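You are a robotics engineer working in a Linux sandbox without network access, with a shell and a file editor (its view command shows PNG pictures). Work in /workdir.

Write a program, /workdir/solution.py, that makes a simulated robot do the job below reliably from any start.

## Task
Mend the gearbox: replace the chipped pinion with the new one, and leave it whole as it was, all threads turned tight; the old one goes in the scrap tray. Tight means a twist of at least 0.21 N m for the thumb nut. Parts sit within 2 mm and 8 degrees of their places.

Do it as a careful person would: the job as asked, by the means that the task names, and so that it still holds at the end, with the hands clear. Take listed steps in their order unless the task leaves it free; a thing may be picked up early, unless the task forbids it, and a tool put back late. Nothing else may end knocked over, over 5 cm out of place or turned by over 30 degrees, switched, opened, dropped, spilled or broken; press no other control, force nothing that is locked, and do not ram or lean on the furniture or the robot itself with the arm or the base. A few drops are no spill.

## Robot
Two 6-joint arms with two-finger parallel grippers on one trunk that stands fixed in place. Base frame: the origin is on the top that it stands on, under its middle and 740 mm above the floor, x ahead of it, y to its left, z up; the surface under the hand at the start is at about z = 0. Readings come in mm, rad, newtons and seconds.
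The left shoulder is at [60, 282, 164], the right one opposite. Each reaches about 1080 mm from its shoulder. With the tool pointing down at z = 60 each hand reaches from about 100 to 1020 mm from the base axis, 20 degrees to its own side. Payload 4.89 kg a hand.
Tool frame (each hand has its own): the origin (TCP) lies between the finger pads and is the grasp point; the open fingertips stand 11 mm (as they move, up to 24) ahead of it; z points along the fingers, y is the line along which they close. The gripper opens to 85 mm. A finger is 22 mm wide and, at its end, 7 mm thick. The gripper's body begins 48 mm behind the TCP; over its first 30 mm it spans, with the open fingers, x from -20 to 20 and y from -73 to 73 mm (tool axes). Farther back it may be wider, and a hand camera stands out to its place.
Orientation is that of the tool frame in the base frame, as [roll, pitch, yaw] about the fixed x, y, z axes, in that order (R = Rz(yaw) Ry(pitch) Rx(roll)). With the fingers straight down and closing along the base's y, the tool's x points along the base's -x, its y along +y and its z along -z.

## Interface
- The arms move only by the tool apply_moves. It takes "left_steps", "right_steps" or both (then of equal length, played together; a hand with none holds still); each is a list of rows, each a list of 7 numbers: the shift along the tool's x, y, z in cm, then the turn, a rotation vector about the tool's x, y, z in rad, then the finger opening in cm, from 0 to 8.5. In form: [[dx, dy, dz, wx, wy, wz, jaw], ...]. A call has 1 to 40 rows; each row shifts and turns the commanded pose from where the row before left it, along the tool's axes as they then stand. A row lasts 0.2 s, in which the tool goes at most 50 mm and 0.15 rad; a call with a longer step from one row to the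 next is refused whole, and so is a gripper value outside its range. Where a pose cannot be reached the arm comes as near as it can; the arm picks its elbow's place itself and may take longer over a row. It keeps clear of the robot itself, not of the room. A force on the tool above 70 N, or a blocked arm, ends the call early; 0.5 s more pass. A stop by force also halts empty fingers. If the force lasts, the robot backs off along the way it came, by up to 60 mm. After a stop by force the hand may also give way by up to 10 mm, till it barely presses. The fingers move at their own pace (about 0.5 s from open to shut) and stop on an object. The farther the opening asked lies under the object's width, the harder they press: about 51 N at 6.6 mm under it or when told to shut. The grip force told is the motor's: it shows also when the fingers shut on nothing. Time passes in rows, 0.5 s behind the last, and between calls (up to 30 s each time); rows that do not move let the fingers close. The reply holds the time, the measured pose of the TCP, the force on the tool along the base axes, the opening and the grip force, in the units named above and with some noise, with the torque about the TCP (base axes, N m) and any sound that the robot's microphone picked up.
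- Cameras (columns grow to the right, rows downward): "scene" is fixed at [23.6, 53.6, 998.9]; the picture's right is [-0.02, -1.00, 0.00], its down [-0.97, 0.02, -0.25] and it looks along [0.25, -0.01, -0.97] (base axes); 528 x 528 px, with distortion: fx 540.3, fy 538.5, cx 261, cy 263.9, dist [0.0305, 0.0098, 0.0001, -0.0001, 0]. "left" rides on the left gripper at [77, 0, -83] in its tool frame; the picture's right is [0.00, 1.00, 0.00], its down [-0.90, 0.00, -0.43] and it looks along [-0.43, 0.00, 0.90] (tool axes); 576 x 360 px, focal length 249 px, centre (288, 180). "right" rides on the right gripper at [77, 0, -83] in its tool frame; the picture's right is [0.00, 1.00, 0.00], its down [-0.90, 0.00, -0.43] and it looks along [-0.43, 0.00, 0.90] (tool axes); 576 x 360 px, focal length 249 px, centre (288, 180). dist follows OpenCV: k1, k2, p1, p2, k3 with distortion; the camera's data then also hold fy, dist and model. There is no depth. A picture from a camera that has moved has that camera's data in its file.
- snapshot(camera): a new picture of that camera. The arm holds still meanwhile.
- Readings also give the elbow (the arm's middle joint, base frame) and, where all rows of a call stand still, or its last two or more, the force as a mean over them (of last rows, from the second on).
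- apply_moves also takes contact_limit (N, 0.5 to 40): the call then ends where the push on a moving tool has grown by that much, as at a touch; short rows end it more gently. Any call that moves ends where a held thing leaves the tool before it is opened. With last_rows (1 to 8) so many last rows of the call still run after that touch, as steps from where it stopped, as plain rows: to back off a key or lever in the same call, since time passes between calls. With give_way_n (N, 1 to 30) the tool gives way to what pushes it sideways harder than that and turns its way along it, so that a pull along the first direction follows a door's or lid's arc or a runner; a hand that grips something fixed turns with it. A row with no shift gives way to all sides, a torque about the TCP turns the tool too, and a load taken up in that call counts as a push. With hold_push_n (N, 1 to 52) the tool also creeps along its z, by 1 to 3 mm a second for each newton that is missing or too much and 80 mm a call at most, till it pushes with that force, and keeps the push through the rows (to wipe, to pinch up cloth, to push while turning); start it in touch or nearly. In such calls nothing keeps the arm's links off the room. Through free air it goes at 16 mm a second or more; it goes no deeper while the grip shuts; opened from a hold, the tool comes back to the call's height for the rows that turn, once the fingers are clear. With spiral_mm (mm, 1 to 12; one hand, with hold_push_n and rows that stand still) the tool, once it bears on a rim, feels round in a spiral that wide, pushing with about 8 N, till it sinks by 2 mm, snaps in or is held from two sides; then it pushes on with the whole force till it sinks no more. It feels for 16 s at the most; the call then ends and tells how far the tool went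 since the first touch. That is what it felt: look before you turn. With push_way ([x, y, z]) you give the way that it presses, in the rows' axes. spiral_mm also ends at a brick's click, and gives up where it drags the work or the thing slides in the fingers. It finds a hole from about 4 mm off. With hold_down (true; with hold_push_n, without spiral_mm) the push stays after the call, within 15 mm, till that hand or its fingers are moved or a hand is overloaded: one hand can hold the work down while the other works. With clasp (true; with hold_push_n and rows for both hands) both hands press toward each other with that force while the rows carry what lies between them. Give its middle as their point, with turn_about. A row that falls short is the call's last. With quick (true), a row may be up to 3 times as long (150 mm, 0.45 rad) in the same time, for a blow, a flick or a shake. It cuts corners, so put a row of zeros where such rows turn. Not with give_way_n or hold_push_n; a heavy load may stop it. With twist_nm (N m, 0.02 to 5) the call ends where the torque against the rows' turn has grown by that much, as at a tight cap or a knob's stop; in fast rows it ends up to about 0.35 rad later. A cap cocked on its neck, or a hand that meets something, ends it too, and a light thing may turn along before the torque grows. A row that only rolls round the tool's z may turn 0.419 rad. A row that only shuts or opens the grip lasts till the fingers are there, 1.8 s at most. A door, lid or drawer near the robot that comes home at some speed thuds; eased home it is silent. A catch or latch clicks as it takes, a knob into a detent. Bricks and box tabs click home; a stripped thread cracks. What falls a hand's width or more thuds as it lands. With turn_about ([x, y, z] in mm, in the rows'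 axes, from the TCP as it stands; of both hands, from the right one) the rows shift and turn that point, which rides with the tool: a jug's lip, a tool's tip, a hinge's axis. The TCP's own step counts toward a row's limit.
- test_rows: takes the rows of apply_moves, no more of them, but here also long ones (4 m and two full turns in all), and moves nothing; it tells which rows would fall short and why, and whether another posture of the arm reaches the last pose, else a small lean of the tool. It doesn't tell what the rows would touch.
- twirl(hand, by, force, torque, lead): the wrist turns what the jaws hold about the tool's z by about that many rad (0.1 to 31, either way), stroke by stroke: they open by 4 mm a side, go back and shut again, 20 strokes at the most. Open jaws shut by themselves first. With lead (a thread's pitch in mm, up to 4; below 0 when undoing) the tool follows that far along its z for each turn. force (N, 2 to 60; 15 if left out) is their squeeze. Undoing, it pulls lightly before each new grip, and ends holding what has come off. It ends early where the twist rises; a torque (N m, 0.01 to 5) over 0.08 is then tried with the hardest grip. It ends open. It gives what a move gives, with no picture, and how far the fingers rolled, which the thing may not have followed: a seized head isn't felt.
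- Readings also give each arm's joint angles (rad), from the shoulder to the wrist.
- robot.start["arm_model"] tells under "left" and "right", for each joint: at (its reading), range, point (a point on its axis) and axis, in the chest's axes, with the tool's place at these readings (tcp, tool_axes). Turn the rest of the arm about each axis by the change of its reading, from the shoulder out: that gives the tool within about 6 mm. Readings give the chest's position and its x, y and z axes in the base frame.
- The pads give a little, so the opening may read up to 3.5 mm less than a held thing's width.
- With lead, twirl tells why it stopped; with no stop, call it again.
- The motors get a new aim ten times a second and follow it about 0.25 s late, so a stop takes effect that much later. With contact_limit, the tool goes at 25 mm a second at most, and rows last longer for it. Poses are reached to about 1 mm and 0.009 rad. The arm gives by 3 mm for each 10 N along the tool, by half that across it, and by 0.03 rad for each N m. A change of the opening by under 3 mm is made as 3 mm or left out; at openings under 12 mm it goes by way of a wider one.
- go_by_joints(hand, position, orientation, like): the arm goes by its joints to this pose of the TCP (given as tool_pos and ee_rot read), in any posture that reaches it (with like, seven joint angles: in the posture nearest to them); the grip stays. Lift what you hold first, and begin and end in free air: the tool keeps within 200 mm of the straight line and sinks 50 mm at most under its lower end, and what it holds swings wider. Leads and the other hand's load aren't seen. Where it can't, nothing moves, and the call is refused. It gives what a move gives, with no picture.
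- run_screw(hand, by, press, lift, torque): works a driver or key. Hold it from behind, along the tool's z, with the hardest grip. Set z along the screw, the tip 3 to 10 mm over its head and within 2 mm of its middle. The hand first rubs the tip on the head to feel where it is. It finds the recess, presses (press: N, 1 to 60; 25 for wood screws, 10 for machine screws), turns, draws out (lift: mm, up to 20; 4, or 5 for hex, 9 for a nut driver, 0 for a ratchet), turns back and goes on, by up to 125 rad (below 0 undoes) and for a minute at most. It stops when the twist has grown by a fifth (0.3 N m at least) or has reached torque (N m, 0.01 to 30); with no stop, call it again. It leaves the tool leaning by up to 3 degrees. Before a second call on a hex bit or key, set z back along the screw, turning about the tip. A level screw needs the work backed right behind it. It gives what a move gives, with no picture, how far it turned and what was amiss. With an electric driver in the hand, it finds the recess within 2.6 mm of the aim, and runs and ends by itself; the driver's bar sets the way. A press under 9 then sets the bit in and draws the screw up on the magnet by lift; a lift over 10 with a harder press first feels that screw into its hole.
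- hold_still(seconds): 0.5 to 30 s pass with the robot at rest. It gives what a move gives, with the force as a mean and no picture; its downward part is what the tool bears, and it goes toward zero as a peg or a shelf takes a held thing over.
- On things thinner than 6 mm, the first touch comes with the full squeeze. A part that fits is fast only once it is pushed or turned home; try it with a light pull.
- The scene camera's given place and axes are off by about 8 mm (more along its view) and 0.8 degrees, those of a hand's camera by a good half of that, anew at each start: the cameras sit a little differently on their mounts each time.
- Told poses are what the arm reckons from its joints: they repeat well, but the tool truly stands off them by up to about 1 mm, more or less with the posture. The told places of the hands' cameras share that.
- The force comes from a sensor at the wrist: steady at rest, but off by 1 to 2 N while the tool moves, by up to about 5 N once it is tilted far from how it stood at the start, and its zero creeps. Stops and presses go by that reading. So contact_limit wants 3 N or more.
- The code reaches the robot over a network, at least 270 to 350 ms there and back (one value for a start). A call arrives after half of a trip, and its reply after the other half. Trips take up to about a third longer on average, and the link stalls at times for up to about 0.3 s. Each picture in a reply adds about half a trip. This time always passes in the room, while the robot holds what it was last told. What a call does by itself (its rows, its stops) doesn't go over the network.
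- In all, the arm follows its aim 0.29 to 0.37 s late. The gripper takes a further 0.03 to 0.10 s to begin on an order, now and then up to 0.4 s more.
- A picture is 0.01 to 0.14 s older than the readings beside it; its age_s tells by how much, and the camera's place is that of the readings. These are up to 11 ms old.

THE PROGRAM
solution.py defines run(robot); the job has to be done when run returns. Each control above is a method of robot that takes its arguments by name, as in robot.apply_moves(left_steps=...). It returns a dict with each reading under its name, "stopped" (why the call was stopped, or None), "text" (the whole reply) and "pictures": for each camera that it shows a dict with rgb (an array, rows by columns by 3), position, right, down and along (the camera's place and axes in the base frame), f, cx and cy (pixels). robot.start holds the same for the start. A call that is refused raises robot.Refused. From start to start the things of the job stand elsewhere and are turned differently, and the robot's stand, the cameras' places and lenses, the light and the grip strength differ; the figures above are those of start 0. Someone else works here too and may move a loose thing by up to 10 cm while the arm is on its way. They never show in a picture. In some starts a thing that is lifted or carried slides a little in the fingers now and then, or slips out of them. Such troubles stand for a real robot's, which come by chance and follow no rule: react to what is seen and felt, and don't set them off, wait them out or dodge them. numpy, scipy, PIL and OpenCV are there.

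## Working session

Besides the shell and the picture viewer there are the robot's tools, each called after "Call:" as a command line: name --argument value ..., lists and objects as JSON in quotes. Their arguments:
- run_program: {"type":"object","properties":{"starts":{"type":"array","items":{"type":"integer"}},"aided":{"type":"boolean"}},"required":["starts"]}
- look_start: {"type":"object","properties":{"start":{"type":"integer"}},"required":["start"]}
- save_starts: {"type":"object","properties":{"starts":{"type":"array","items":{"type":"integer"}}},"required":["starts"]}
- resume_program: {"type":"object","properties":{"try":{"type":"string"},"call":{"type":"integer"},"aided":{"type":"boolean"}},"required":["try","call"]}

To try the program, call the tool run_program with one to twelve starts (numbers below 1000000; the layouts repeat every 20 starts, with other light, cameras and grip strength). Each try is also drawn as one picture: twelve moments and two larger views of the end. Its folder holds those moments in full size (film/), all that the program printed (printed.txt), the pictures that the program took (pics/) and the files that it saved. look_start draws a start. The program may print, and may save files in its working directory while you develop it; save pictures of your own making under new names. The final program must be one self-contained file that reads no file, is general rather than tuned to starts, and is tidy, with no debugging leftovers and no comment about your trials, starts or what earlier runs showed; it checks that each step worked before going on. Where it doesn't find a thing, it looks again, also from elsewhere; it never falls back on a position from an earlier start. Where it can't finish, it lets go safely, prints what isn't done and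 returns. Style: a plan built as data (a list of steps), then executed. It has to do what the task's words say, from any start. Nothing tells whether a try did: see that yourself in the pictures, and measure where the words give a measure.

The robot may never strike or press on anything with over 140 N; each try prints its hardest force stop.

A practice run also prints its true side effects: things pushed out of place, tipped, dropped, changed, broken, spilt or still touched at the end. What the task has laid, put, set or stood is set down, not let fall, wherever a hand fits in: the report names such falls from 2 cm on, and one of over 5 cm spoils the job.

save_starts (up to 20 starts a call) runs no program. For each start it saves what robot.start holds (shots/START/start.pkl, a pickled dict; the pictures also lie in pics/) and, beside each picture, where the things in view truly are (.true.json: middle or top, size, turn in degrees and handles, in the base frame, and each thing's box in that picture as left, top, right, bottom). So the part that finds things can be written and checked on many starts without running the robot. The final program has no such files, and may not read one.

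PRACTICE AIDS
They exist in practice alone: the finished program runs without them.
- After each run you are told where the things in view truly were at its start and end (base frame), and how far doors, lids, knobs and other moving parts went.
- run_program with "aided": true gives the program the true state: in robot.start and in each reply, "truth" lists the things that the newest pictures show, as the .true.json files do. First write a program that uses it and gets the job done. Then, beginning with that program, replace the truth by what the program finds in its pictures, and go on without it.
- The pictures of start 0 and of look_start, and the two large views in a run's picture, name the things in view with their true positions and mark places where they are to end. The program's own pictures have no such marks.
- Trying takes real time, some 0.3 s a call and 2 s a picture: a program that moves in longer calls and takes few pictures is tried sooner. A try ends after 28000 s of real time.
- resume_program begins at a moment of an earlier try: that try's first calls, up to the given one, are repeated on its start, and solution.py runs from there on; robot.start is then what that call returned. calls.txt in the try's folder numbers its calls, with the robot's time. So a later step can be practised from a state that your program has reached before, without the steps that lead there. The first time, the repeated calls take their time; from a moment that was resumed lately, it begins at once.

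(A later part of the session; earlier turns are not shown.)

Call:
run_program --starts '[1,17,14]'

```text
start 1: the program ran to its end; ended at 56 s after 141 calls; force stops 0; side effects: none; picture: runs/007_start1/film.png
truly, at the start (base frame, mm): ring gear middle [200.0, 120.0, 25.0], turned -90.0 degrees; sun gear middle [200.0, 120.0, 49.0], turned -90.0 degrees; pinion middle [172.0, -82.0, 14.0], turned 166.0 degrees; pinion middle [238.0, 120.0, 30.0], turned 10.0 degrees; pinion middle [181.0, 152.0, 30.0], turned 130.0 degrees; pin spider middle [209.0, 120.0, 54.0], turned -90.0 degrees; bearing bridge middle [200.0, 120.0, 71.0], turned -90.0 degrees; thumb nut middle [200.0, 215.0, 87.0], turned -90.0 degrees; thumb nut middle [200.0, 25.0, 87.0], turned -90.0 degrees; drive knob middle [200.0, 120.0, 94.0], turned -90.0 degrees; chipped pinion middle [181.0, 88.0, 30.0], turned -110.0 degrees; scrap tray top [157.0, -209.0, 4.0], turned -125.0 degrees; shim carton middle [610.0, 450.0, 22.0], turned -96.0 degrees; seal carton middle [610.0, 565.0, 26.0], turned -91.0 degrees; bearing carton middle [610.0, 680.0, 30.0], turned -86.0 degrees; gearbox leaflet middle [471.0, 142.0, 133.0], turned -92.0 degrees
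truly, at the end (base frame, mm): ring gear middle [200.0, 120.0, 25.0], turned -90.0 degrees; sun gear middle [200.0, 120.0, 49.0], turned -90.0 degrees; pinion middle [172.0, -82.0, 14.0], turned 166.0 degrees; pinion middle [238.0, 120.0, 30.0], turned 10.0 degrees; pinion middle [181.0, 152.0, 30.0], turned 130.0 degrees; pin spider middle [209.0, 120.0, 54.0], turned -90.0 degrees; bearing bridge middle [200.0, 120.0, 71.0], turned -90.0 degrees; thumb nut middle [200.0, 215.0, 87.0], turned -90.0 degrees; thumb nut middle [200.0, 25.0, 87.0], turned -90.0 degrees; drive knob middle [200.0, 120.0, 94.0], turned -90.0 degrees; chipped pinion middle [181.0, 88.0, 30.0], turned -110.0 degrees; scrap tray top [157.0, -209.0, 4.0], turned -125.0 degrees; gearbox leaflet middle [471.0, 142.0, 133.0], turned -92.0 degrees; scrap tray middle [157.0, -209.0, 15.0], turned -125.0 degrees
go t 1.4 p [467.2, -79.0, 479.9] rot [3.14, 0.002, 3.141] F [-0.6, 0.6, -0.4] T [-0.09, -0.08, -0.01] w 85.3 g 0.1 stop None
go t 3.5 p [329.8, -159.9, 680.4] rot [3.138, 0.005, 3.142] F [0.2, 0.6, 0.2] T [-0.08, 0.06, 0.0] w 85.3 g 0.0 stop None
[0.401, 0.106, 0.0, 0.436, 0.55, 1.569, 0.401] [99.1, -395.9, 586.9]
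go t 6.0 p [399.8, 250.5, 329.6] rot [3.14, 0.002, -3.142] F [0.5, 0.2, 0.0] T [-0.02, 0.07, -0.01] w 85.3 g 0.0 stop None
go t 8.0 p [299.6, 100.1, 249.1] rot [3.136, 0.002, -3.142] F [0.5, 0.1, 0.0] T [-0.03, 0.09, 0.01] w 85.3 g 0.0 stop None
[200, 215, 102] ........
[200, 215, 140] ........
[250, 215, 102] ........
[200, 25, 102] .......j
[157, -209, 30] .....o.j
[130, -250, 30] oooooooj
[164, -222, 30] ....oo.j
[137, -100, 25] .......j
[110, -50, 25] .......j
[120, 0, 25] .......j
[120, 100, 25] .......j
[200, -300, 25] .......j
[384, -211, 30] .......j
[275, 260, 25] ........
[300, 330, 25] j.......
[330, 400, 25] j.......
[340, 500, 25] jj......

start 17: the program ran to its end; ended at 51 s after 141 calls; force stops 0; side effects: none; picture: runs/007_start17/film.png
truly, at the start (base frame, mm): ring gear middle [250.0, 70.0, 25.0], turned -90.0 degrees; sun gear middle [250.0, 70.0, 49.0], turned -90.0 degrees; pinion middle [297.0, -146.0, 14.0], turned 4.0 degrees; pinion middle [288.0, 70.0, 30.0], turned 10.0 degrees; pinion middle [231.0, 102.0, 30.0], turned 130.0 degrees; pin spider middle [259.0, 70.0, 54.0], turned -90.0 degrees; bearing bridge middle [250.0, 70.0, 71.0], turned -90.0 degrees; thumb nut middle [250.0, 165.0, 87.0], turned -90.0 degrees; thumb nut middle [250.0, -25.0, 87.0], turned -90.0 degrees; drive knob middle [250.0, 70.0, 94.0], turned -90.0 degrees; chipped pinion middle [231.0, 38.0, 30.0], turned -110.0 degrees; scrap tray top [163.0, -183.0, 4.0], turned -22.0 degrees; gearbox leaflet middle [584.0, 26.0, 133.0], turned -78.0 degrees; shim carton middle [660.0, 400.0, 22.0], turned -96.0 degrees; circlip carton middle [660.0, -260.0, 30.0], turned -86.0 degrees; grease carton middle [660.0, -375.0, 26.0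], turned -91.0 degrees
truly, at the end (base frame, mm): ring gear middle [250.0, 70.0, 25.0], turned -90.0 degrees; sun gear middle [250.0, 70.0, 49.0], turned -90.0 degrees; pinion middle [297.0, -146.0, 14.0], turned 4.0 degrees; pinion middle [288.0, 70.0, 30.0], turned 10.0 degrees; pinion middle [231.0, 102.0, 30.0], turned 130.0 degrees; pin spider middle [259.0, 70.0, 54.0], turned -90.0 degrees; bearing bridge middle [250.0, 70.0, 71.0], turned -90.0 degrees; thumb nut middle [250.0, 165.0, 87.0], turned -90.0 degrees; thumb nut middle [250.0, -25.0, 87.0], turned -90.0 degrees; drive knob middle [250.0, 70.0, 94.0], turned -90.0 degrees; chipped pinion middle [231.0, 38.0, 30.0], turned -110.0 degrees; scrap tray top [163.0, -183.0, 4.0], turned -22.0 degrees; gearbox leaflet middle [584.0, 26.0, 133.0], turned -78.0 degrees; scrap tray middle [163.0, -183.0, 15.0], turned -22.0 degrees
go t 1.4 p [493.7, -266.1, 479.8] rot [3.141, 0.0, -3.141] F [0.2, 0.2, -1.2] T [-0.03, 0.03, 0.0] w 85.2 g 0.0 stop None
go t 3.7 p [330.1, -160.0, 680.4] rot [-3.14, 0.005, 3.141] F [0.1, 0.1, -0.2] T [-0.02, 0.02, 0.0] w 85.2 g 0.0 stop None
[0.403, 0.11, 0.0, 0.433, 0.548, 1.574, 0.403] [100.1, -395.1, 586.1]
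go t 5.6 p [399.8, 250.2, 329.8] rot [-3.14, 0.003, 3.141] F [0.4, 0.5, 0.1] T [-0.06, 0.06, -0.01] w 85.2 g 0.0 stop None
go t 7.6 p [299.4, 100.4, 250.1] rot [3.136, 0.0, 3.142] F [0.3, 0.3, -0.5] T [-0.05, 0.05, -0.02] w 85.2 g 0.0 stop None
[200, 215, 102] ........
[200, 215, 140] ........
[250, 215, 102] ........
[200, 25, 102] .......j
[157, -209, 30] .....o.j
[130, -250, 30] oooooooj
[164, -222, 30] ....oo.j
[137, -100, 25] .......j
[110, -50, 25] .......j
[120, 0, 25] .......j
[120, 100, 25] .......j
[200, -300, 25] .......j
[384, -211, 30] .......j
[275, 260, 25] ........
[300, 330, 25] j.......
[330, 400, 25] j.......
[340, 500, 25] jj......

start 14: the program ran to its end; ended at 51 s after 141 calls; force stops 0; side effects: none; picture: runs/007_start14/film.png
truly, at the start (base frame, mm): ring gear middle [300.0, 70.0, 25.0], turned -90.0 degrees; sun gear middle [300.0, 70.0, 49.0], turned -90.0 degrees; pinion middle [349.0, -137.0, 14.0], turned -14.0 degrees; pinion middle [338.0, 70.0, 30.0], turned 10.0 degrees; pinion middle [281.0, 102.0, 30.0], turned 130.0 degrees; pin spider middle [309.0, 70.0, 54.0], turned -90.0 degrees; bearing bridge middle [300.0, 70.0, 71.0], turned -90.0 degrees; thumb nut middle [300.0, 165.0, 87.0], turned -90.0 degrees; thumb nut middle [300.0, -25.0, 87.0], turned -90.0 degrees; drive knob middle [300.0, 70.0, 94.0], turned -90.0 degrees; chipped pinion middle [281.0, 37.0, 30.0], turned -110.0 degrees; scrap tray top [173.0, -179.0, 4.0], turned -45.0 degrees; gearbox leaflet middle [542.0, 86.0, 133.0], turned -75.0 degrees; circlip carton middle [710.0, -260.0, 30.0], turned -86.0 degrees; shim carton middle [710.0, 400.0, 22.0], turned -96.0 degrees; grease carton middle [710.0, -375.0, 26.0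], turned -91.0 degrees
truly, at the end (base frame, mm): ring gear middle [300.0, 70.0, 25.0], turned -90.0 degrees; sun gear middle [300.0, 70.0, 49.0], turned -90.0 degrees; pinion middle [349.0, -137.0, 14.0], turned -14.0 degrees; pinion middle [338.0, 70.0, 30.0], turned 10.0 degrees; pinion middle [281.0, 102.0, 30.0], turned 130.0 degrees; pin spider middle [309.0, 70.0, 54.0], turned -90.0 degrees; bearing bridge middle [300.0, 70.0, 71.0], turned -90.0 degrees; thumb nut middle [300.0, 165.0, 87.0], turned -90.0 degrees; thumb nut middle [300.0, -25.0, 87.0], turned -90.0 degrees; drive knob middle [300.0, 70.0, 94.0], turned -90.0 degrees; chipped pinion middle [281.0, 37.0, 30.0], turned -110.0 degrees; scrap tray top [173.0, -179.0, 4.0], turned -45.0 degrees; gearbox leaflet middle [542.0, 86.0, 133.0], turned -75.0 degrees; scrap tray middle [173.0, -179.0, 15.0], turned -45.0 degrees
go t 1.4 p [507.9, -236.2, 479.9] rot [-3.142, 0.003, 3.141] F [0.5, -0.3, 0.4] T [0.02, 0.08, 0.0] w 85.1 g 0.0 stop None
go t 3.8 p [328.6, -159.7, 679.7] rot [3.14, 0.003, 3.141] F [0.6, 0.2, 0.0] T [-0.05, 0.09, 0.0] w 85.1 g 0.0 stop None
[0.403, 0.103, 0.0, 0.445, 0.553, 1.571, 0.405] [98.1, -396.0, 586.8]
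go t 5.5 p [400.2, 250.1, 330.2] rot [-3.14, 0.003, -3.141] F [1.6, -0.1, -0.3] T [0.02, 0.21, -0.01] w 85.1 g 0.0 stop None
go t 7.4 p [300.1, 99.6, 249.5] rot [3.136, 0.002, 3.141] F [0.7, 0.2, 0.1] T [-0.03, 0.1, 0.04] w 85.1 g 0.1 stop None
[200, 215, 102] ........
[200, 215, 140] ........
[250, 215, 102] ........
[200, 25, 102] .......j
[157, -209, 30] .....o.j
[130, -250, 30] oooooooj
[164, -222, 30] .....o.j
[137, -100, 25] .......j
[110, -50, 25] .......j
[120, 0, 25] .......j
[120, 100, 25] .......j
[200, -300, 25] .......j
[384, -211, 30] .......j
[275, 260, 25] ........
[300, 330, 25] j.......
[330, 400, 25] j.......
[340, 500, 25] jj......
```

```bash
cd /workdir/runs; ls; cat 007*/printed.txt | cut -c1-200
```

```text
002_start0
003_start0
004_start0
005_start0
006_start1
007_start1
007_start14
007_start17
go t 1.4 p [467.2, -79.0, 479.9] rot [3.14, 0.002, 3.141] F [-0.6, 0.6, -0.4] T [-0.09, -0.08, -0.01] w 85.3 g 0.1 stop None
go t 3.5 p [329.8, -159.9, 680.4] rot [3.138, 0.005, 3.142] F [0.2, 0.6, 0.2] T [-0.08, 0.06, 0.0] w 85.3 g 0.0 stop None
[0.401, 0.106, 0.0, 0.436, 0.55, 1.569, 0.401] [99.1, -395.9, 586.9]
go t 6.0 p [399.8, 250.5, 329.6] rot [3.14, 0.002, -3.142] F [0.5, 0.2, 0.0] T [-0.02, 0.07, -0.01] w 85.3 g 0.0 stop None
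go t 8.0 p [299.6, 100.1, 249.1] rot [3.136, 0.002, -3.142] F [0.5, 0.1, 0.0] T [-0.03, 0.09, 0.01] w 85.3 g 0.0 stop None
[200, 215, 102] ........
[200, 215, 140] ........
[250, 215, 102] ........
[200, 25, 102] .......j
[157, -209, 30] .....o.j
[130, -250, 30] oooooooj
[164, -222, 30] ....oo.j
[137, -100, 25] .......j
[110, -50, 25] .......j
[120, 0, 25] .......j
[120, 100, 25] .......j
[200, -300, 25] .......j
[384, -211, 30] .......j
[275, 260, 25] ........
[300, 330, 25] j.......
[330, 400, 25] j.......
[340, 500, 25] jj......
go t 1.4 p [507.9, -236.2, 479.9] rot [-3.142, 0.003, 3.141] F [0.5, -0.3, 0.4] T [0.02, 0.08, 0.0] w 85.1 g 0.0 stop None
go t 3.8 p [328.6, -159.7, 679.7] rot [3.14, 0.003, 3.141] F [0.6, 0.2, 0.0] T [-0.05, 0.09, 0.0] w 85.1 g 0.0 stop None
[0.403, 0.103, 0.0, 0.445, 0.553, 1.571, 0.405] [98.1, -396.0, 586.8]
go t 5.5 p [400.2, 250.1, 330.2] rot [-3.14, 0.003, -3.141] F [1.6, -0.1, -0.3] T [0.02, 0.21, -0.01] w 85.1 g 0.0 stop None
go t 7.4 p [300.1, 99.6, 249.5] rot [3.136, 0.002, 3.141] F [0.7, 0.2, 0.1] T [-0.03, 0.1, 0.04] w 85.1 g 0.1 stop None
[200, 215, 102] ........
[200, 215, 140] ........
[250, 215, 102] ........
[200, 25, 102] .......j
[157, -209, 30] .....o.j
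[130, -250, 30] oooooooj
[164, -222, 30] .....o.j
[137, -100, 25] .......j
[110, -50, 25] .......j
[120, 0, 25] .......j
[120, 100, 25] .......j
[200, -300, 25] .......j
[384, -211, 30] .......j
[275, 260, 25] ........
[300, 330, 25] j.......
[330, 400, 25] j.......
[340, 500, 25] jj......
go t 1.4 p [493.7, -266.1, 479.8] rot [3.141, 0.0, -3.141] F [0.2, 0.2, -1.2] T [-0.03, 0.03, 0.0] w 85.2 g 0.0 stop None
go t 3.7 p [330.1, -160.0, 680.4] rot [-3.14, 0.005, 3.141] F [0.1, 0.1, -0.2] T [-0.02, 0.02, 0.0] w 85.2 g 0.0 stop None
[0.403, 0.11, 0.0, 0.433, 0.548, 1.574, 0.403] [100.1, -395.1, 586.1]
go t 5.6 p [399.8, 250.2, 329.8] rot [-3.14, 0.003, 3.141] F [0.4, 0.5, 0.1] T [-0.06, 0.06, -0.01] w 85.2 g 0.0 stop None
go t 7.6 p [299.4, 100.4, 250.1] rot [3.136, 0.0, 3.142] F [0.3, 0.3, -0.5] T [-0.05, 0.05, -0.02] w 85.2 g 0.0 stop None
[200, 215, 102] ........
[200, 215, 140] ........
[250, 215, 102] ........
[200, 25, 102] .......j
[157, -209, 30] .....o.j
[130, -250, 30] oooooooj
[164, -222, 30] ....oo.j
[137, -100, 25] .......j
[110, -50, 25] .......j
[120, 0, 25] .......j
[120, 100, 25] .......j
[200, -300, 25] .......j
[384, -211, 30] .......j
[275, 260, 25] ........
[300, 330, 25] j.......
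[330, 400, 25] j.......
[340, 500, 25] jj......
```

```bash
cd /workdir && cat > dev/base1.py <<'EOF'
import numpy as np, cv2, pickle
from scipy.spatial.transform import Rotation as Rot
DOWN = np.diag([-1., 1., -1.])
def Rz(a): return Rot.from_euler('z', a, degrees=True).as_matrix()
def Ry(a): return Rot.from_euler('y', a, degrees=True).as_matrix()
def Rx(a): return Rot.from_euler('x', a, degrees=True).as_matrix()
def tip(w): return np.sqrt(57**2-(w/2-6.3)**2)-33
class Arm:
    def __init__(s, robot, hand):
        s.r = robot; s.h = hand; s.jaw = min(85., robot.start[hand+'_gripper_width'])
        if robot.start[hand+'_finger_force']>10: s.jaw=max(0,s.jaw-8)
        s.take(robot.start)
    def take(s, r, tag=None):
        h=s.h; s.last=r
        s.p = np.array(r[h+'_tool_pos'], float); s.R = Rot.from_euler('xyz', r[h+'_ee_rot']).as_matrix()
        M=s.R@DOWN; y=np.degrees(np.arctan2(M[1,0],M[0,0])); j=r[h+'_joint angles']
        s.yaw=y+360*np.round((np.degrees(j[6]-j[0])-y)/360); s.j=j
        s.F=np.array(r.get(h+'_mean force', r[h+'_force'])); s.w=r[h+'_gripper_width']
        if tag:
            print('%-10s t%.1f p'%(tag, r['clock']), r[h+'_tool_pos'], 'yaw %.1f lean'%s.yaw, np.round(np.degrees(s.R[:2,2]),2), 'F', s.F, 'T', r[h+'_wrist_torque'], 'w', s.w, 'g', r[h+'_finger_force'])
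            extra = [l for l in r['text'].split('\n') if not l.startswith(('left_', 'right_', 'chest', 'clock')) and 'joints allow' not in l]
            if extra: print('           ', extra)
        if 'out of reach' in r['text']: raise RuntimeError('reach')
        return r
    def rows(s, rows, tag='rows', **kw):
        rows=[[float(v) for v in x] for x in rows]
        while rows:
            r=s.take(s.r.apply_moves(**{s.h+'_steps': rows[:40]}, **kw), tag); rows=rows[40:]
            if r['stopped']: break
        return s.last
    def go(s, p=None, yaw=None, jaw=None, lean=None, step=40., pad=0, tag='go', **kw):
        p = s.p if p is None else np.asarray(p, float); yaw = s.yaw if yaw is None else yaw
        if jaw is not None: s.jaw = jaw
        L0=Rot.from_matrix(Rz(-s.yaw)@s.R@DOWN).as_rotvec(); L1=np.zeros(3) if lean is None else np.radians(lean)
        d=p-s.p; n=int(max(1,np.ceil(np.linalg.norm(d)/step), np.ceil(np.hypot(np.radians(yaw-s.yaw),np.linalg.norm(L1-L0))/0.14)))
        rows=[]; Rc=s.R
        for i in range(1,n+1):
            Rn=Rz(s.yaw+(yaw-s.yaw)*i/n)@Rot.from_rotvec(L0+(L1-L0)*i/n).as_matrix()@DOWN
            rows.append([*(Rc.T@d/n/10), *Rot.from_matrix(Rc.T@Rn).as_rotvec(), s.jaw/10]); Rc=Rn
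        return s.rows(rows+[[0,0,0,0,0,0,s.jaw/10]]*pad, tag, **kw)
    def dz(s, d, step=40., pad=0, tag='dz', **kw):
        n=int(np.ceil(abs(d)/step))
        return s.rows([[0,0,-d/n/10,0,0,0,s.jaw/10]]*n+[[0,0,0,0,0,0,s.jaw/10]]*pad, tag, **kw)
    def grip(s, jaw, pad=0):
        s.jaw=jaw; return s.rows([[0,0,0,0,0,0,jaw/10]]*(1+pad), 'grip')
    def snap(s, name, names=(), cam=None):
        cam = cam or s.h
        r = s.r.snapshot(camera=cam); pic = r['pictures'][cam]
        pickle.dump({'pic': pic, 'p': s.p, 'R': s.R, 'w':s.w, 'truth': r.get('truth')}, open(name+'.pkl', 'wb'))
        cv2.imwrite(name+'.png', pic['rgb'][..., ::-1]); truth(r,names)
        return r
    def call(s, name, **kw): return s.take(getattr(s.r, name)(**kw), name)
def truth(r, names):
    for t in r.get('truth') or []:
        if any(n in t['name'] for n in names): print('             TRUE', t['name'], t.get('centre', t.get('top')), 'yaw', t['yaw'], 'tilt', t.get('tilt'), t.get('foot_top_z'))
EOF
cat > dev/e6.py <<'EOF'
def run(robot):
    a = Arm(robot, 'left'); b = Arm(robot, 'right')
    G = np.array([t['centre'] for t in robot.start['truth'] if t['name']=='ring gear'][0]); G[2]=0
    b.go([b.p[0],b.p[1],480]); b.go([330,-160,680])
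    a.go([400,250,330]); a.go(G+[0,0,200])
    k=0
    for yaw,z,back in [(0,200,0),(0,150,0),(60,150,0),(-60,150,0),(-120,150,0),(-180,150,0),(-180,200,30),(-90,200,30),(90,200,30)]:
        a.go(G+[0,0,z]-Rz(yaw)@[back,0,0],yaw); a.snap('cal%d'%k); k+=1
    def pick(name,xy,z,yaw,w,zc=140):
        a.go([a.p[0],a.p[1],zc]); a.go([xy[0],xy[1],zc],yaw,jaw=w+14); a.go([xy[0],xy[1],z+15]); a.go([xy[0],xy[1],z],pad=1); a.snap(name+'_pre'); a.grip(w-8); a.grip(w-8,2); a.snap(name+'_grip')
    def place(name,xy,z,yaw,w,zc=140):
        a.go([a.p[0],a.p[1],zc],step=20); a.snap(name+'_up',[name[:3],'sun']); a.go([xy[0],xy[1],zc],yaw,step=25); a.go([xy[0],xy[1],z+6],step=20); a.snap(name+'_low')
        a.dz(-12,step=2,contact_limit=3,tag='set'); a.grip(w+14); a.go([xy[0],xy[1],z+40]); a.snap(name+'_set',[name[:3]])
    pick('knob',G,113,0,42)
    for i in range(6):
        a.dz(3.5,step=1.2,pad=2,tag='pull'); a.snap('kp%d'%i,['sun','spider'])
    place('knob',[330,310],33,0,42)
    Z=[0,0,0,0,0,0]
    for nm,dy,spot in (('nutA',95,[330,380]),('nutB',-95,[330,440])):
        a.go([a.p[0],a.p[1],140]); a.go(G+[0,dy,140],0)
        y0=-165-np.degrees(a.j[0])+20
        pick(nm,G+[0,dy,0],104,y0,30)
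        n=12; tot=0
        for k in range(9):
            a.rows([[0,0,0,0,0,-0.419,2.2]]*n,'stroke%d'%k); tot+=n*0.419
            a.dz(3.5,step=1.2,pad=2,tag=' pull'); print(tot)
            if a.F[2]>-3: break
            a.dz(-2.5)
            a.rows([Z+[4.0]]+[[0,0,0,0,0,0.419,4.0]]*n+[Z+[2.2]],'return')
        place(nm,spot,27,0,30)
    pick('bridge',G,87,-90,30)
    for i in range(4): a.dz(5,step=1.5,pad=2,tag='pull')
    place('bridge',[150,40],21,-90,30)
    a.go([a.p[0],a.p[1],140])
    a.go(G+[0,0,130],0); a.snap('open0'); a.go(G+[0,0,130],-90); a.snap('open1');  a.go(G+[0,0,130],-180); a.snap('open2')
    a.go(G+[0,0,130],0); a.go(G+[-30,0,105],0,lean=[0,-35,0]); a.snap('open3')
EOF
cat dev/base1.py dev/e6.py > solution.py
```

```text
(no output)
```

Call:
run_program --starts '[0,3,4,6]' --aided true

```text
start 0: the program ran to its end; ended at 335 s after 172 calls; force stops 0; side effects: none; picture: runs/008_start0/film.png
truly, at the start (base frame, mm): ring gear middle [300.0, 120.0, 25.0], turned -90.0 degrees; sun gear middle [300.0, 120.0, 49.0], turned -90.0 degrees; pinion middle [313.0, -100.0, 14.0], turned 110.0 degrees; pinion middle [338.0, 120.0, 30.0], turned 10.0 degrees; pinion middle [281.0, 152.0, 30.0], turned 130.0 degrees; pin spider middle [309.0, 120.0, 54.0], turned -90.0 degrees; bearing bridge middle [300.0, 120.0, 71.0], turned -90.0 degrees; thumb nut middle [300.0, 215.0, 87.0], turned -90.0 degrees; thumb nut middle [300.0, 25.0, 87.0], turned -90.0 degrees; drive knob middle [300.0, 120.0, 94.0], turned -90.0 degrees; chipped pinion middle [281.0, 88.0, 30.0], turned -110.0 degrees; scrap tray top [177.0, -96.0, 4.0], turned -125.0 degrees; gearbox leaflet middle [585.0, 116.0, 133.0], turned -77.0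 degrees; shim carton middle [710.0, 450.0, 22.0], turned -96.0 degrees; circlip carton middle [710.0, -210.0, 30.0], turned -86.0 degrees; seal carton middle [710.0, 565.0, 26.0], turned -91.0 degrees
truly, at the end (base frame, mm): ring gear middle [300.0, 120.0, 25.0], turned -90.0 degrees; sun gear middle [300.0, 120.0, 49.0], turned -90.0 degrees; pinion middle [313.0, -100.0, 14.0], turned 110.0 degrees; pinion middle [337.0, 120.0, 30.0], turned 10.0 degrees; pinion middle [281.0, 152.0, 30.0], turned 130.0 degrees; pin spider middle [309.0, 120.0, 54.0], turned -90.0 degrees; bearing bridge middle [150.0, 40.0, 23.0], turned -90.0 degrees; thumb nut middle [330.0, 380.0, 11.0], turned 1.0 degrees; thumb nut middle [330.0, 440.0, 11.0], turned 24.0 degrees; drive knob middle [331.0, 310.0, 14.0], turned -90.0 degrees; chipped pinion middle [281.0, 88.0, 30.0], turned -110.0 degrees; scrap tray top [179.0, -98.0, 4.0], turned -126.0 degrees; scrap tray middle [179.0, -98.0, 15.0], turned -126.0 degrees; gearbox leaflet middle [585.0, 116.0, 133.0], turned -77.0 degrees
0 lean [ 0.03 -0.29] F [-0.08 -0.19  0.41] T [-0.08, 0.05, 0.04] w 30.0 g 50.3
pull       t296.5 p [300.0, 119.9, 91.8] yaw -90.0 lean [ 0.03 -0.23] F [-0.02  0.1  -2.32] T [-0.05, 0.04, 0.01] w 30.0 g 50.4
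pull       t298.6 p [299.8, 120.0, 96.6] yaw -90.0 lean [ 0.03 -0.23] F [ 0.29 -0.24 -2.33] T [0.06, 0.04, -0.01] w 30.0 g 50.4
pull       t300.8 p [299.8, 120.1, 101.4] yaw -90.0 lean [ 0.03 -0.23] F [ 0.54 -0.13 -2.56] T [0.01, 0.05, 0.0] w 30.0 g 50.2
pull       t302.9 p [299.3, 120.1, 106.5] yaw -90.0 lean [ 0.03 -0.23] F [ 0.41 -0.18 -2.69] T [0.02, 0.09, 0.01] w 30.0 g 51.1
go         t304.2 p [299.1, 120.2, 139.8] yaw -90.0 lean [ 0.03 -0.23] F [ 0.5 -0.2 -2.4] T [0.02, 0.07, -0.02] w 30.0 g 50.9
             TRUE sun gear [300.0, 120.0, 49.0] yaw -90.0 tilt 0 [6.0, 92.0]
             TRUE bearing bridge [299.0, 120.0, 121.0] yaw -90.0 tilt 0 [115.0, 127.0]
go         t307.1 p [150.3, 39.0, 138.9] yaw -89.9 lean [-0.02  0.29] F [ 0.6  0.2 -1.8] T [-0.03, 0.07, -0.01] w 30.0 g 50.7
go         t309.2 p [151.0, 38.7, 37.8] yaw -89.9 lean [ 0.26 -0.29] F [-4.7  1.1 26.8] T [0.14, -0.03, 0.04] w 30.0 g 48.9
set        t310.9 p [151.1, 39.6, 36.9] yaw -89.9 lean [ 0.09 -0.29] F [ 0.4 -0.1  0.8] T [-0.12, 0.09, -0.01] w 30.0 g 49.6
            ["stopped in row 2 (left hand): the force on the tool changed by as much as was asked; the commanded pose now lies on the row's line, as far along as the tool got"]
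grip       t312.3 p [151.2, 39.8, 36.8] yaw -89.9 lean [ 0.21 -0.29] F [0.41 0.13 0.  ] T [-0.05, 0.02, -0.01] w 44.4 g 0.0
go         t313.4 p [149.7, 40.4, 61.1] yaw -89.9 lean [0.21 0.17] F [ 0.1  0.1 -0.8] T [-0.02, 0.0, 0.0] w 44.4 g 0.0
             TRUE bearing bridge [150.0, 40.0, 23.0] yaw -90.0 tilt 13 [0.0, 45.0]
go         t315.2 p [150.2, 40.4, 140.1] yaw -89.8 lean [-0.32  0.11] F [ 0.5  0.2 -0.8] T [-0.01, 0.09, 0.04] w 44.4 g 0.2
go         t318.5 p [299.9, 119.3, 129.9] yaw -0.2 lean [ 0.11 -0.09] F [ 0.1 -0.9 -0.5] T [0.14, 0.05, 0.02] w 44.4 g 0.1
go         t322.4 p [300.6, 119.8, 129.6] yaw -89.8 lean [-0.32 -0.  ] F [ 0.3 -0.5  0. ] T [0.08, 0.05, 0.03] w 44.4 g 0.0
go         t326.2 p [299.6, 120.3, 129.7] yaw -180.3 lean [ 0.11 -0.02] F [ 0.3 -0.1 -0.2] T [0.01, 0.07, 0.02] w 44.4 g 0.0
go         t332.2 p [299.6, 120.2, 130.7] yaw -0.0 lean [-0.11  0.21] F [ 0.4 -0.1 -0.2] T [0.03, 0.07, 0.01] w 44.4 g 0.0
go         t334.1 p [270.0, 120.4, 104.2] yaw 0.4 lean [33.01 -0.27] F [ 2.  -0.1 -1.1] T [-0.01, 0.08, 0.05] w 44.4 g 0.1

start 3: the program ran to its end; ended at 344 s after 172 calls; force stops 0; side effects: none; picture: runs/008_start3/film.png
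truly, at the start (base frame, mm): ring gear middle [300.0, 120.0, 25.0], turned -90.0 degrees; sun gear middle [300.0, 120.0, 49.0], turned -90.0 degrees; pinion middle [206.0, -92.0, 14.0], turned 23.0 degrees; pinion middle [338.0, 120.0, 30.0], turned 10.0 degrees; pinion middle [281.0, 152.0, 30.0], turned 130.0 degrees; pin spider middle [309.0, 120.0, 54.0], turned -90.0 degrees; bearing bridge middle [300.0, 120.0, 71.0], turned -90.0 degrees; thumb nut middle [300.0, 215.0, 87.0], turned -90.0 degrees; thumb nut middle [300.0, 25.0, 87.0], turned -90.0 degrees; drive knob middle [300.0, 120.0, 94.0], turned -90.0 degrees; chipped pinion middle [281.0, 87.0, 30.0], turned -110.0 degrees; scrap tray top [336.0, -195.0, 4.0], turned -39.0 degrees; gearbox leaflet middle [552.0, 24.0, 133.0], turned -93.0 degrees; circlip carton middle [710.0, -210.0, 30.0], turned -86.0 degrees; scrap tray middle [336.0, -195.0, 15.0], turned -39.0 degrees; grease carton middle [710.0, -325.0, 26.0], turned -91.0 degrees
truly, at the end (base frame, mm): ring gear middle [300.0, 120.0, 25.0], turned -90.0 degrees; sun gear middle [300.0, 120.0, 49.0], turned -91.0 degrees; pinion middle [206.0, -92.0, 14.0], turned 23.0 degrees; pinion middle [338.0, 120.0, 30.0], turned 10.0 degrees; pinion middle [281.0, 152.0, 30.0], turned 130.0 degrees; pin spider middle [309.0, 120.0, 54.0], turned -90.0 degrees; bearing bridge middle [149.0, 41.0, 5.0], turned -90.0 degrees; thumb nut middle [330.0, 379.0, 11.0], turned -2.0 degrees; thumb nut middle [331.0, 439.0, 11.0], turned 23.0 degrees; drive knob middle [330.0, 311.0, 14.0], turned -91.0 degrees; chipped pinion middle [281.0, 87.0, 30.0], turned -110.0 degrees; scrap tray top [336.0, -195.0, 4.0], turned -39.0 degrees; gearbox leaflet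 middle [552.0, 24.0, 133.0], turned -93.0 degrees; scrap tray middle [336.0, -195.0, 15.0], turned -39.0 degrees
an [ 0.09 -0.29] F [-0.27  0.21  0.32] T [-0.16, -0.01, -0.02] w 30.0 g 39.7
pull       t304.3 p [300.3, 119.9, 91.0] yaw -90.1 lean [ 0.09 -0.17] F [-0.07  0.09 -2.31] T [0.0, 0.01, 0.0] w 30.0 g 39.1
pull       t306.5 p [300.2, 119.8, 96.6] yaw -90.2 lean [ 0.09 -0.17] F [-0.04 -0.01 -2.36] T [-0.01, -0.01, 0.0] w 30.0 g 39.6
pull       t308.6 p [299.9, 119.8, 101.0] yaw -90.1 lean [ 0.09 -0.17] F [-0.4   0.11 -2.42] T [-0.01, 0.0, 0.0] w 30.0 g 39.5
pull       t310.8 p [300.5, 120.2, 106.2] yaw -90.2 lean [ 0.09 -0.17] F [-0.12 -0.08 -2.46] T [0.02, -0.04, 0.0] w 30.0 g 39.7
go         t312.1 p [299.6, 120.0, 140.3] yaw -90.1 lean [ 0.09 -0.11] F [ 0.   0.1 -2. ] T [-0.02, -0.01, 0.0] w 30.0 g 39.1
             TRUE sun gear [300.0, 120.0, 49.0] yaw -91.0 tilt 0 [6.0, 92.0]
             TRUE bearing bridge [300.0, 120.0, 124.0] yaw -90.0 tilt 0 [119.0, 130.0]
go         t315.0 p [150.6, 40.2, 139.7] yaw -90.1 lean [ 0.09 -0.17] F [ 0.2  0.2 -2.1] T [-0.02, 0.04, 0.02] w 30.0 g 39.1
go         t317.1 p [149.9, 40.5, 26.8] yaw -90.1 lean [-0.03  0.11] F [-0.6 -0.6 -2. ] T [0.08, -0.08, 0.03] w 30.0 g 39.1
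set        t319.2 p [150.1, 40.5, 23.6] yaw -90.1 lean [-0.03  0.11] F [-0.9  0.5 -0.1] T [-0.03, -0.09, 0.03] w 30.0 g 39.3
            ["stopped in row 4 (left hand): the force on the tool changed by as much as was asked; the commanded pose now lies on the row's line, as far along as the tool got"]
grip       t320.6 p [150.1, 40.5, 23.6] yaw -90.1 lean [-0.03  0.11] F [-0.48  0.19  0.12] T [-0.02, -0.04, 0.02] w 44.5 g 0.1
go         t321.8 p [149.2, 40.3, 60.8] yaw -90.1 lean [-0.03  0.  ] F [-0.2  0.2 -1. ] T [-0.02, -0.02, 0.01] w 44.5 g 0.1
             TRUE bearing bridge [149.0, 41.0, 5.0] yaw -90.0 tilt 0 [0.0, 10.0]
go         t323.6 p [149.8, 40.0, 140.1] yaw -90.1 lean [-0.03  0.  ] F [ 0.1  0.1 -0.9] T [-0.01, 0.02, 0.0] w 44.5 g 0.1
go         t327.0 p [300.5, 119.6, 131.1] yaw -0.0 lean [0.11 0.21] F [-0.6  0.4 -0.3] T [-0.05, -0.09, 0.01] w 44.5 g 0.0
go         t330.9 p [299.6, 119.4, 129.8] yaw -89.9 lean [0.09 0.  ] F [-0.4 -0.3 -0.4] T [0.04, -0.05, 0.01] w 44.5 g 0.0
go         t334.8 p [300.1, 120.8, 129.8] yaw -180.3 lean [-0.06 -0.03] F [-0.2  0.  -0.4] T [0.0, -0.03, 0.02] w 44.5 g 0.0
go         t340.8 p [300.0, 120.8, 129.4] yaw 0.2 lean [ 0.11 -0.09] F [-0.4  0.  -0.4] T [0.01, -0.06, 0.02] w 44.5 g 0.0
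go         t342.8 p [269.8, 120.3, 105.3] yaw 0.3 lean [32.54  0.09] F [ 0.1  0.6 -0.3] T [-0.03, -0.02, -0.02] w 44.5 g 0.1

start 4: the program ran to its end; ended at 337 s after 172 calls; force stops 0; side effects: none; picture: runs/008_start4/film.png
truly, at the start (base frame, mm): ring gear middle [300.0, 120.0, 25.0], turned -90.0 degrees; sun gear middle [300.0, 120.0, 49.0], turned -90.0 degrees; pinion middle [225.0, -59.0, 14.0], turned 123.0 degrees; pinion middle [338.0, 120.0, 30.0], turned 10.0 degrees; pinion middle [281.0, 152.0, 30.0], turned 130.0 degrees; pin spider middle [309.0, 120.0, 54.0], turned -90.0 degrees; bearing bridge middle [300.0, 120.0, 71.0], turned -90.0 degrees; thumb nut middle [300.0, 215.0, 87.0], turned -90.0 degrees; thumb nut middle [300.0, 25.0, 87.0], turned -90.0 degrees; drive knob middle [300.0, 120.0, 94.0], turned -90.0 degrees; chipped pinion middle [281.0, 88.0, 30.0], turned -110.0 degrees; scrap tray top [271.0, -173.0, 4.0], turned 86.0 degrees; gearbox leaflet middle [611.0, 109.0, 133.0], turned -103.0 degrees; circlip carton middle [710.0, -210.0, 30.0], turned -86.0 degrees; shim carton middle [710.0, 450.0, 22.0], turned -96.0 degrees; grease carton middle [710.0, -325.0, 26.0], turned -91.0 degrees
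truly, at the end (base frame, mm): ring gear middle [300.0, 120.0, 25.0], turned -90.0 degrees; sun gear middle [300.0, 120.0, 49.0], turned -89.0 degrees; pinion middle [225.0, -59.0, 14.0], turned 123.0 degrees; pinion middle [338.0, 120.0, 30.0], turned 10.0 degrees; pinion middle [281.0, 152.0, 30.0], turned 130.0 degrees; pin spider middle [309.0, 120.0, 54.0], turned -90.0 degrees; bearing bridge middle [151.0, 40.0, 5.0], turned -91.0 degrees; thumb nut middle [331.0, 380.0, 11.0], turned 1.0 degrees; thumb nut middle [331.0, 439.0, 11.0], turned 25.0 degrees; drive knob middle [331.0, 310.0, 14.0], turned -90.0 degrees; chipped pinion middle [281.0, 88.0, 30.0], turned -110.0 degrees; scrap tray top [271.0, -173.0, 4.0], turned 86.0 degrees; scrap tray middle [271.0, -173.0, 15.0], turned 86.0 degrees; gearbox leaflet middle [611.0, 109.0, 133.0], turned -103.0 degrees
0.0, 87.2] yaw -89.7 lean [-0.2  -0.23] F [ 0.84 -0.25  0.18] T [0.04, 0.03, 0.0] w 29.9 g 28.4
pull       t297.5 p [300.6, 119.9, 91.4] yaw -89.7 lean [-0.2  -0.23] F [ 0.47 -0.1  -2.06] T [-0.01, 0.06, 0.01] w 29.9 g 28.8
pull       t299.7 p [300.2, 120.2, 96.4] yaw -89.7 lean [-0.2  -0.23] F [ 0.75 -0.3  -2.44] T [0.03, 0.08, -0.01] w 29.9 g 28.5
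pull       t301.8 p [300.1, 120.4, 101.2] yaw -89.7 lean [-0.2  -0.23] F [ 1.24 -0.09 -2.47] T [0.0, 0.21, 0.0] w 29.9 g 28.8
pull       t304.0 p [299.9, 120.3, 105.7] yaw -89.7 lean [-0.2  -0.23] F [ 0.43 -0.44 -2.04] T [0.02, 0.06, -0.02] w 29.9 g 28.8
go         t305.3 p [299.8, 120.4, 140.2] yaw -89.7 lean [0.21 0.12] F [ 0.7 -0.4 -3.1] T [0.04, 0.09, 0.0] w 29.9 g 28.9
             TRUE sun gear [300.0, 120.0, 49.0] yaw -89.0 tilt 0 [6.0, 92.0]
             TRUE bearing bridge [300.0, 120.0, 124.0] yaw -90.0 tilt 0 [119.0, 130.0]
go         t308.2 p [149.6, 40.1, 140.2] yaw -90.2 lean [-0.03  0.  ] F [ 1.2  0.2 -1.9] T [-0.04, 0.18, 0.0] w 29.9 g 29.2
go         t310.3 p [150.9, 40.5, 26.9] yaw -90.2 lean [-0.03  0.  ] F [ 0.8 -0.2 -1.7] T [0.02, 0.12, 0.01] w 29.9 g 28.6
set        t312.5 p [150.8, 40.3, 23.5] yaw -90.2 lean [-0.03  0.  ] F [0.6 0.4 0.2] T [0.01, 0.1, -0.01] w 29.9 g 29.3
            ["stopped in row 4 (left hand): the force on the tool changed by as much as was asked; the commanded pose now lies on the row's line, as far along as the tool got"]
grip       t313.9 p [150.8, 40.3, 23.5] yaw -90.2 lean [-0.03  0.  ] F [ 0.96 -0.11 -0.15] T [0.03, 0.12, 0.0] w 43.5 g 0.0
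go         t315.0 p [149.7, 40.1, 61.1] yaw -90.2 lean [-0.03  0.  ] F [ 1.1 -0.2 -0.8] T [0.02, 0.16, -0.01] w 43.5 g 0.0
             TRUE bearing bridge [151.0, 40.0, 5.0] yaw -91.0 tilt 0 [0.0, 10.0]
go         t316.9 p [149.8, 40.3, 139.6] yaw -90.2 lean [ 0.2  -0.29] F [ 0.2 -0.6 -0.2] T [0.08, 0.02, 0.0] w 43.5 g 0.2
go         t320.2 p [300.6, 119.8, 130.3] yaw 0.0 lean [-0.23 -0.21] F [ 1.  -0.1 -0.6] T [0.0, 0.13, -0.01] w 43.5 g 0.1
go         t324.1 p [300.1, 120.1, 130.1] yaw -90.1 lean [-0.02  0.29] F [ 0.5  0.1 -0.3] T [-0.04, 0.07, 0.0] w 43.5 g 0.1
go         t328.0 p [299.7, 120.0, 130.5] yaw -180.0 lean [0.29 0.09] F [ 0.8 -0.1 -0.2] T [0.0, 0.11, -0.01] w 43.5 g 0.0
go         t334.0 p [299.8, 119.9, 130.2] yaw 0.1 lean [-0.17  0.09] F [ 1.  -0.1  0.2] T [0.0, 0.14, 0.0] w 43.5 g 0.0
go         t336.0 p [269.6, 120.4, 105.3] yaw 0.0 lean [33.01  0.05] F [-0.4  0.8  0.5] T [-0.16, 0.02, -0.01] w 43.5 g 0.0

start 6: the program ran to its end; ended at 357 s after 172 calls; force stops 0; side effects: none; picture: runs/008_start6/film.png
truly, at the start (base frame, mm): ring gear middle [300.0, 120.0, 25.0], turned -90.0 degrees; sun gear middle [300.0, 120.0, 49.0], turned -90.0 degrees; pinion middle [213.0, -76.0, 14.0], turned -125.0 degrees; pinion middle [338.0, 120.0, 30.0], turned 10.0 degrees; pinion middle [281.0, 152.0, 30.0], turned 130.0 degrees; pin spider middle [309.0, 120.0, 54.0], turned -90.0 degrees; bearing bridge middle [300.0, 120.0, 71.0], turned -90.0 degrees; thumb nut middle [300.0, 215.0, 87.0], turned -90.0 degrees; thumb nut middle [300.0, 25.0, 87.0], turned -90.0 degrees; drive knob middle [300.0, 120.0, 94.0], turned -90.0 degrees; chipped pinion middle [281.0, 87.0, 30.0], turned -110.0 degrees; scrap tray top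 [323.0, -125.0, 4.0], turned -97.0 degrees; gearbox leaflet middle [531.0, 79.0, 133.0], turned -90.0 degrees; shim carton middle [710.0, 450.0, 22.0], turned -96.0 degrees; circlip carton middle [710.0, -210.0, 30.0], turned -86.0 degrees; seal carton middle [710.0, 565.0, 26.0], turned -91.0 degrees
truly, at the end (base frame, mm): ring gear middle [300.0, 120.0, 25.0], turned -90.0 degrees; sun gear middle [300.0, 120.0, 49.0], turned -89.0 degrees; pinion middle [213.0, -76.0, 14.0], turned -125.0 degrees; pinion middle [338.0, 120.0, 30.0], turned 10.0 degrees; pinion middle [281.0, 152.0, 30.0], turned 130.0 degrees; pin spider middle [309.0, 120.0, 54.0], turned -90.0 degrees; bearing bridge middle [152.0, 39.0, 5.0], turned -90.0 degrees; thumb nut middle [331.0, 380.0, 11.0], turned -2.0 degrees; thumb nut middle [331.0, 440.0, 11.0], turned 23.0 degrees; drive knob middle [331.0, 310.0, 14.0], turned -90.0 degrees; chipped pinion middle [281.0, 87.0, 30.0], turned -110.0 degrees; scrap tray top [323.0, -125.0, 4.0], turned -97.0 degrees; gearbox leaflet middle [531.0, 79.0, 133.0], turned -90.0 degrees; scrap tray middle [323.0, -125.0, 15.0], turned -97.0 degrees
.23] F [-0.26 -0.15  1.07] T [-0.05, 0.0, 0.0] w 30.0 g 40.3
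pull       t315.4 p [300.1, 119.6, 90.7] yaw -90.0 lean [ 0.21 -0.11] F [-0.21 -0.01 -1.48] T [-0.02, 0.02, -0.02] w 30.0 g 40.8
pull       t317.7 p [299.9, 119.8, 95.8] yaw -90.0 lean [ 0.21 -0.11] F [-0.01 -0.03 -1.7 ] T [-0.01, -0.04, -0.03] w 30.0 g 40.5
pull       t320.0 p [299.7, 119.8, 101.3] yaw -90.0 lean [ 0.21 -0.11] F [-0.26  0.16 -1.62] T [-0.04, -0.04, 0.0] w 30.0 g 41.0
pull       t322.3 p [300.2, 120.1, 106.3] yaw -90.0 lean [ 0.21 -0.11] F [-0.38  0.26 -1.64] T [-0.03, -0.11, -0.01] w 30.0 g 40.5
go         t323.7 p [300.3, 119.8, 139.6] yaw -90.0 lean [-0.32  0.34] F [-0.2  0.3 -1.3] T [-0.05, -0.03, -0.01] w 30.0 g 40.4
             TRUE sun gear [300.0, 120.0, 49.0] yaw -89.0 tilt 0 [6.0, 92.0]
             TRUE bearing bridge [300.0, 120.0, 123.0] yaw -90.0 tilt 1 [117.0, 130.0]
go         t326.8 p [149.1, 40.4, 139.1] yaw -90.0 lean [-0.03 -0.  ] F [ 0.   0.3 -1.3] T [-0.06, 0.0, 0.01] w 30.0 g 40.4
go         t329.1 p [151.2, 39.4, 26.9] yaw -90.0 lean [ 0.26 -0.17] F [ 0.   0.1 -1.4] T [-0.04, -0.02, -0.01] w 30.0 g 40.5
set        t331.3 p [151.1, 39.5, 23.8] yaw -90.0 lean [ 0.26 -0.17] F [-0.2  0.3  0.7] T [0.0, 0.01, 0.0] w 30.0 g 40.5
            ["stopped in row 4 (left hand): the force on the tool changed by as much as was asked; the commanded pose now lies on the row's line, as far along as the tool got"]
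grip       t332.8 p [151.1, 39.5, 23.7] yaw -90.0 lean [ 0.26 -0.17] F [-0.33  0.09  0.27] T [0.0, -0.02, 0.01] w 44.5 g 0.0
go         t334.1 p [149.5, 40.3, 61.0] yaw -90.0 lean [-0.09 -0.  ] F [-0.5  0.  -0.3] T [0.02, -0.08, -0.02] w 44.5 g 0.1
             TRUE bearing bridge [152.0, 39.0, 5.0] yaw -90.0 tilt 0 [0.0, 10.0]
go         t336.2 p [149.7, 40.3, 140.3] yaw -90.0 lean [-0.09 -0.  ] F [-0.2  0.   0.1] T [0.01, -0.03, -0.03] w 44.5 g 0.1
go         t339.8 p [300.9, 118.5, 130.4] yaw -0.1 lean [-0.   -0.09] F [-0.2  0.1  0.2] T [-0.04, -0.06, -0.02] w 44.5 g 0.1
go         t343.9 p [299.8, 120.3, 130.2] yaw -90.1 lean [0.21 0.17] F [-0.2 -0.1  0.4] T [-0.02, -0.05, -0.01] w 44.5 g 0.1
go         t348.1 p [299.7, 120.2, 129.9] yaw -179.9 lean [ 0.23 -0.21] F [-0.1 -0.2 -0.2] T [0.01, -0.04, -0.01] w 44.5 g 0.0
go         t354.3 p [299.9, 120.0, 130.3] yaw 0.0 lean [-0.29  0.09] F [-0.2  0.1  0.3] T [-0.04, -0.02, -0.03] w 44.5 g 0.0
go         t356.5 p [269.9, 120.3, 105.0] yaw 0.1 lean [32.78 -0.04] F [ 0.4 -1.   0. ] T [0.14, 0.02, 0.08] w 44.5 g 0.1
```

```bash
cd /workdir/runs; grep -n -i "thud\|left the\|pop\|reach" 008*/printed.txt | cut -c1-200
```

```text
008_start0/printed.txt:36:            ['heard: pop']
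008_start3/printed.txt:36:            ['heard: pop']
008_start6/printed.txt:39:            ['heard: pop']
```

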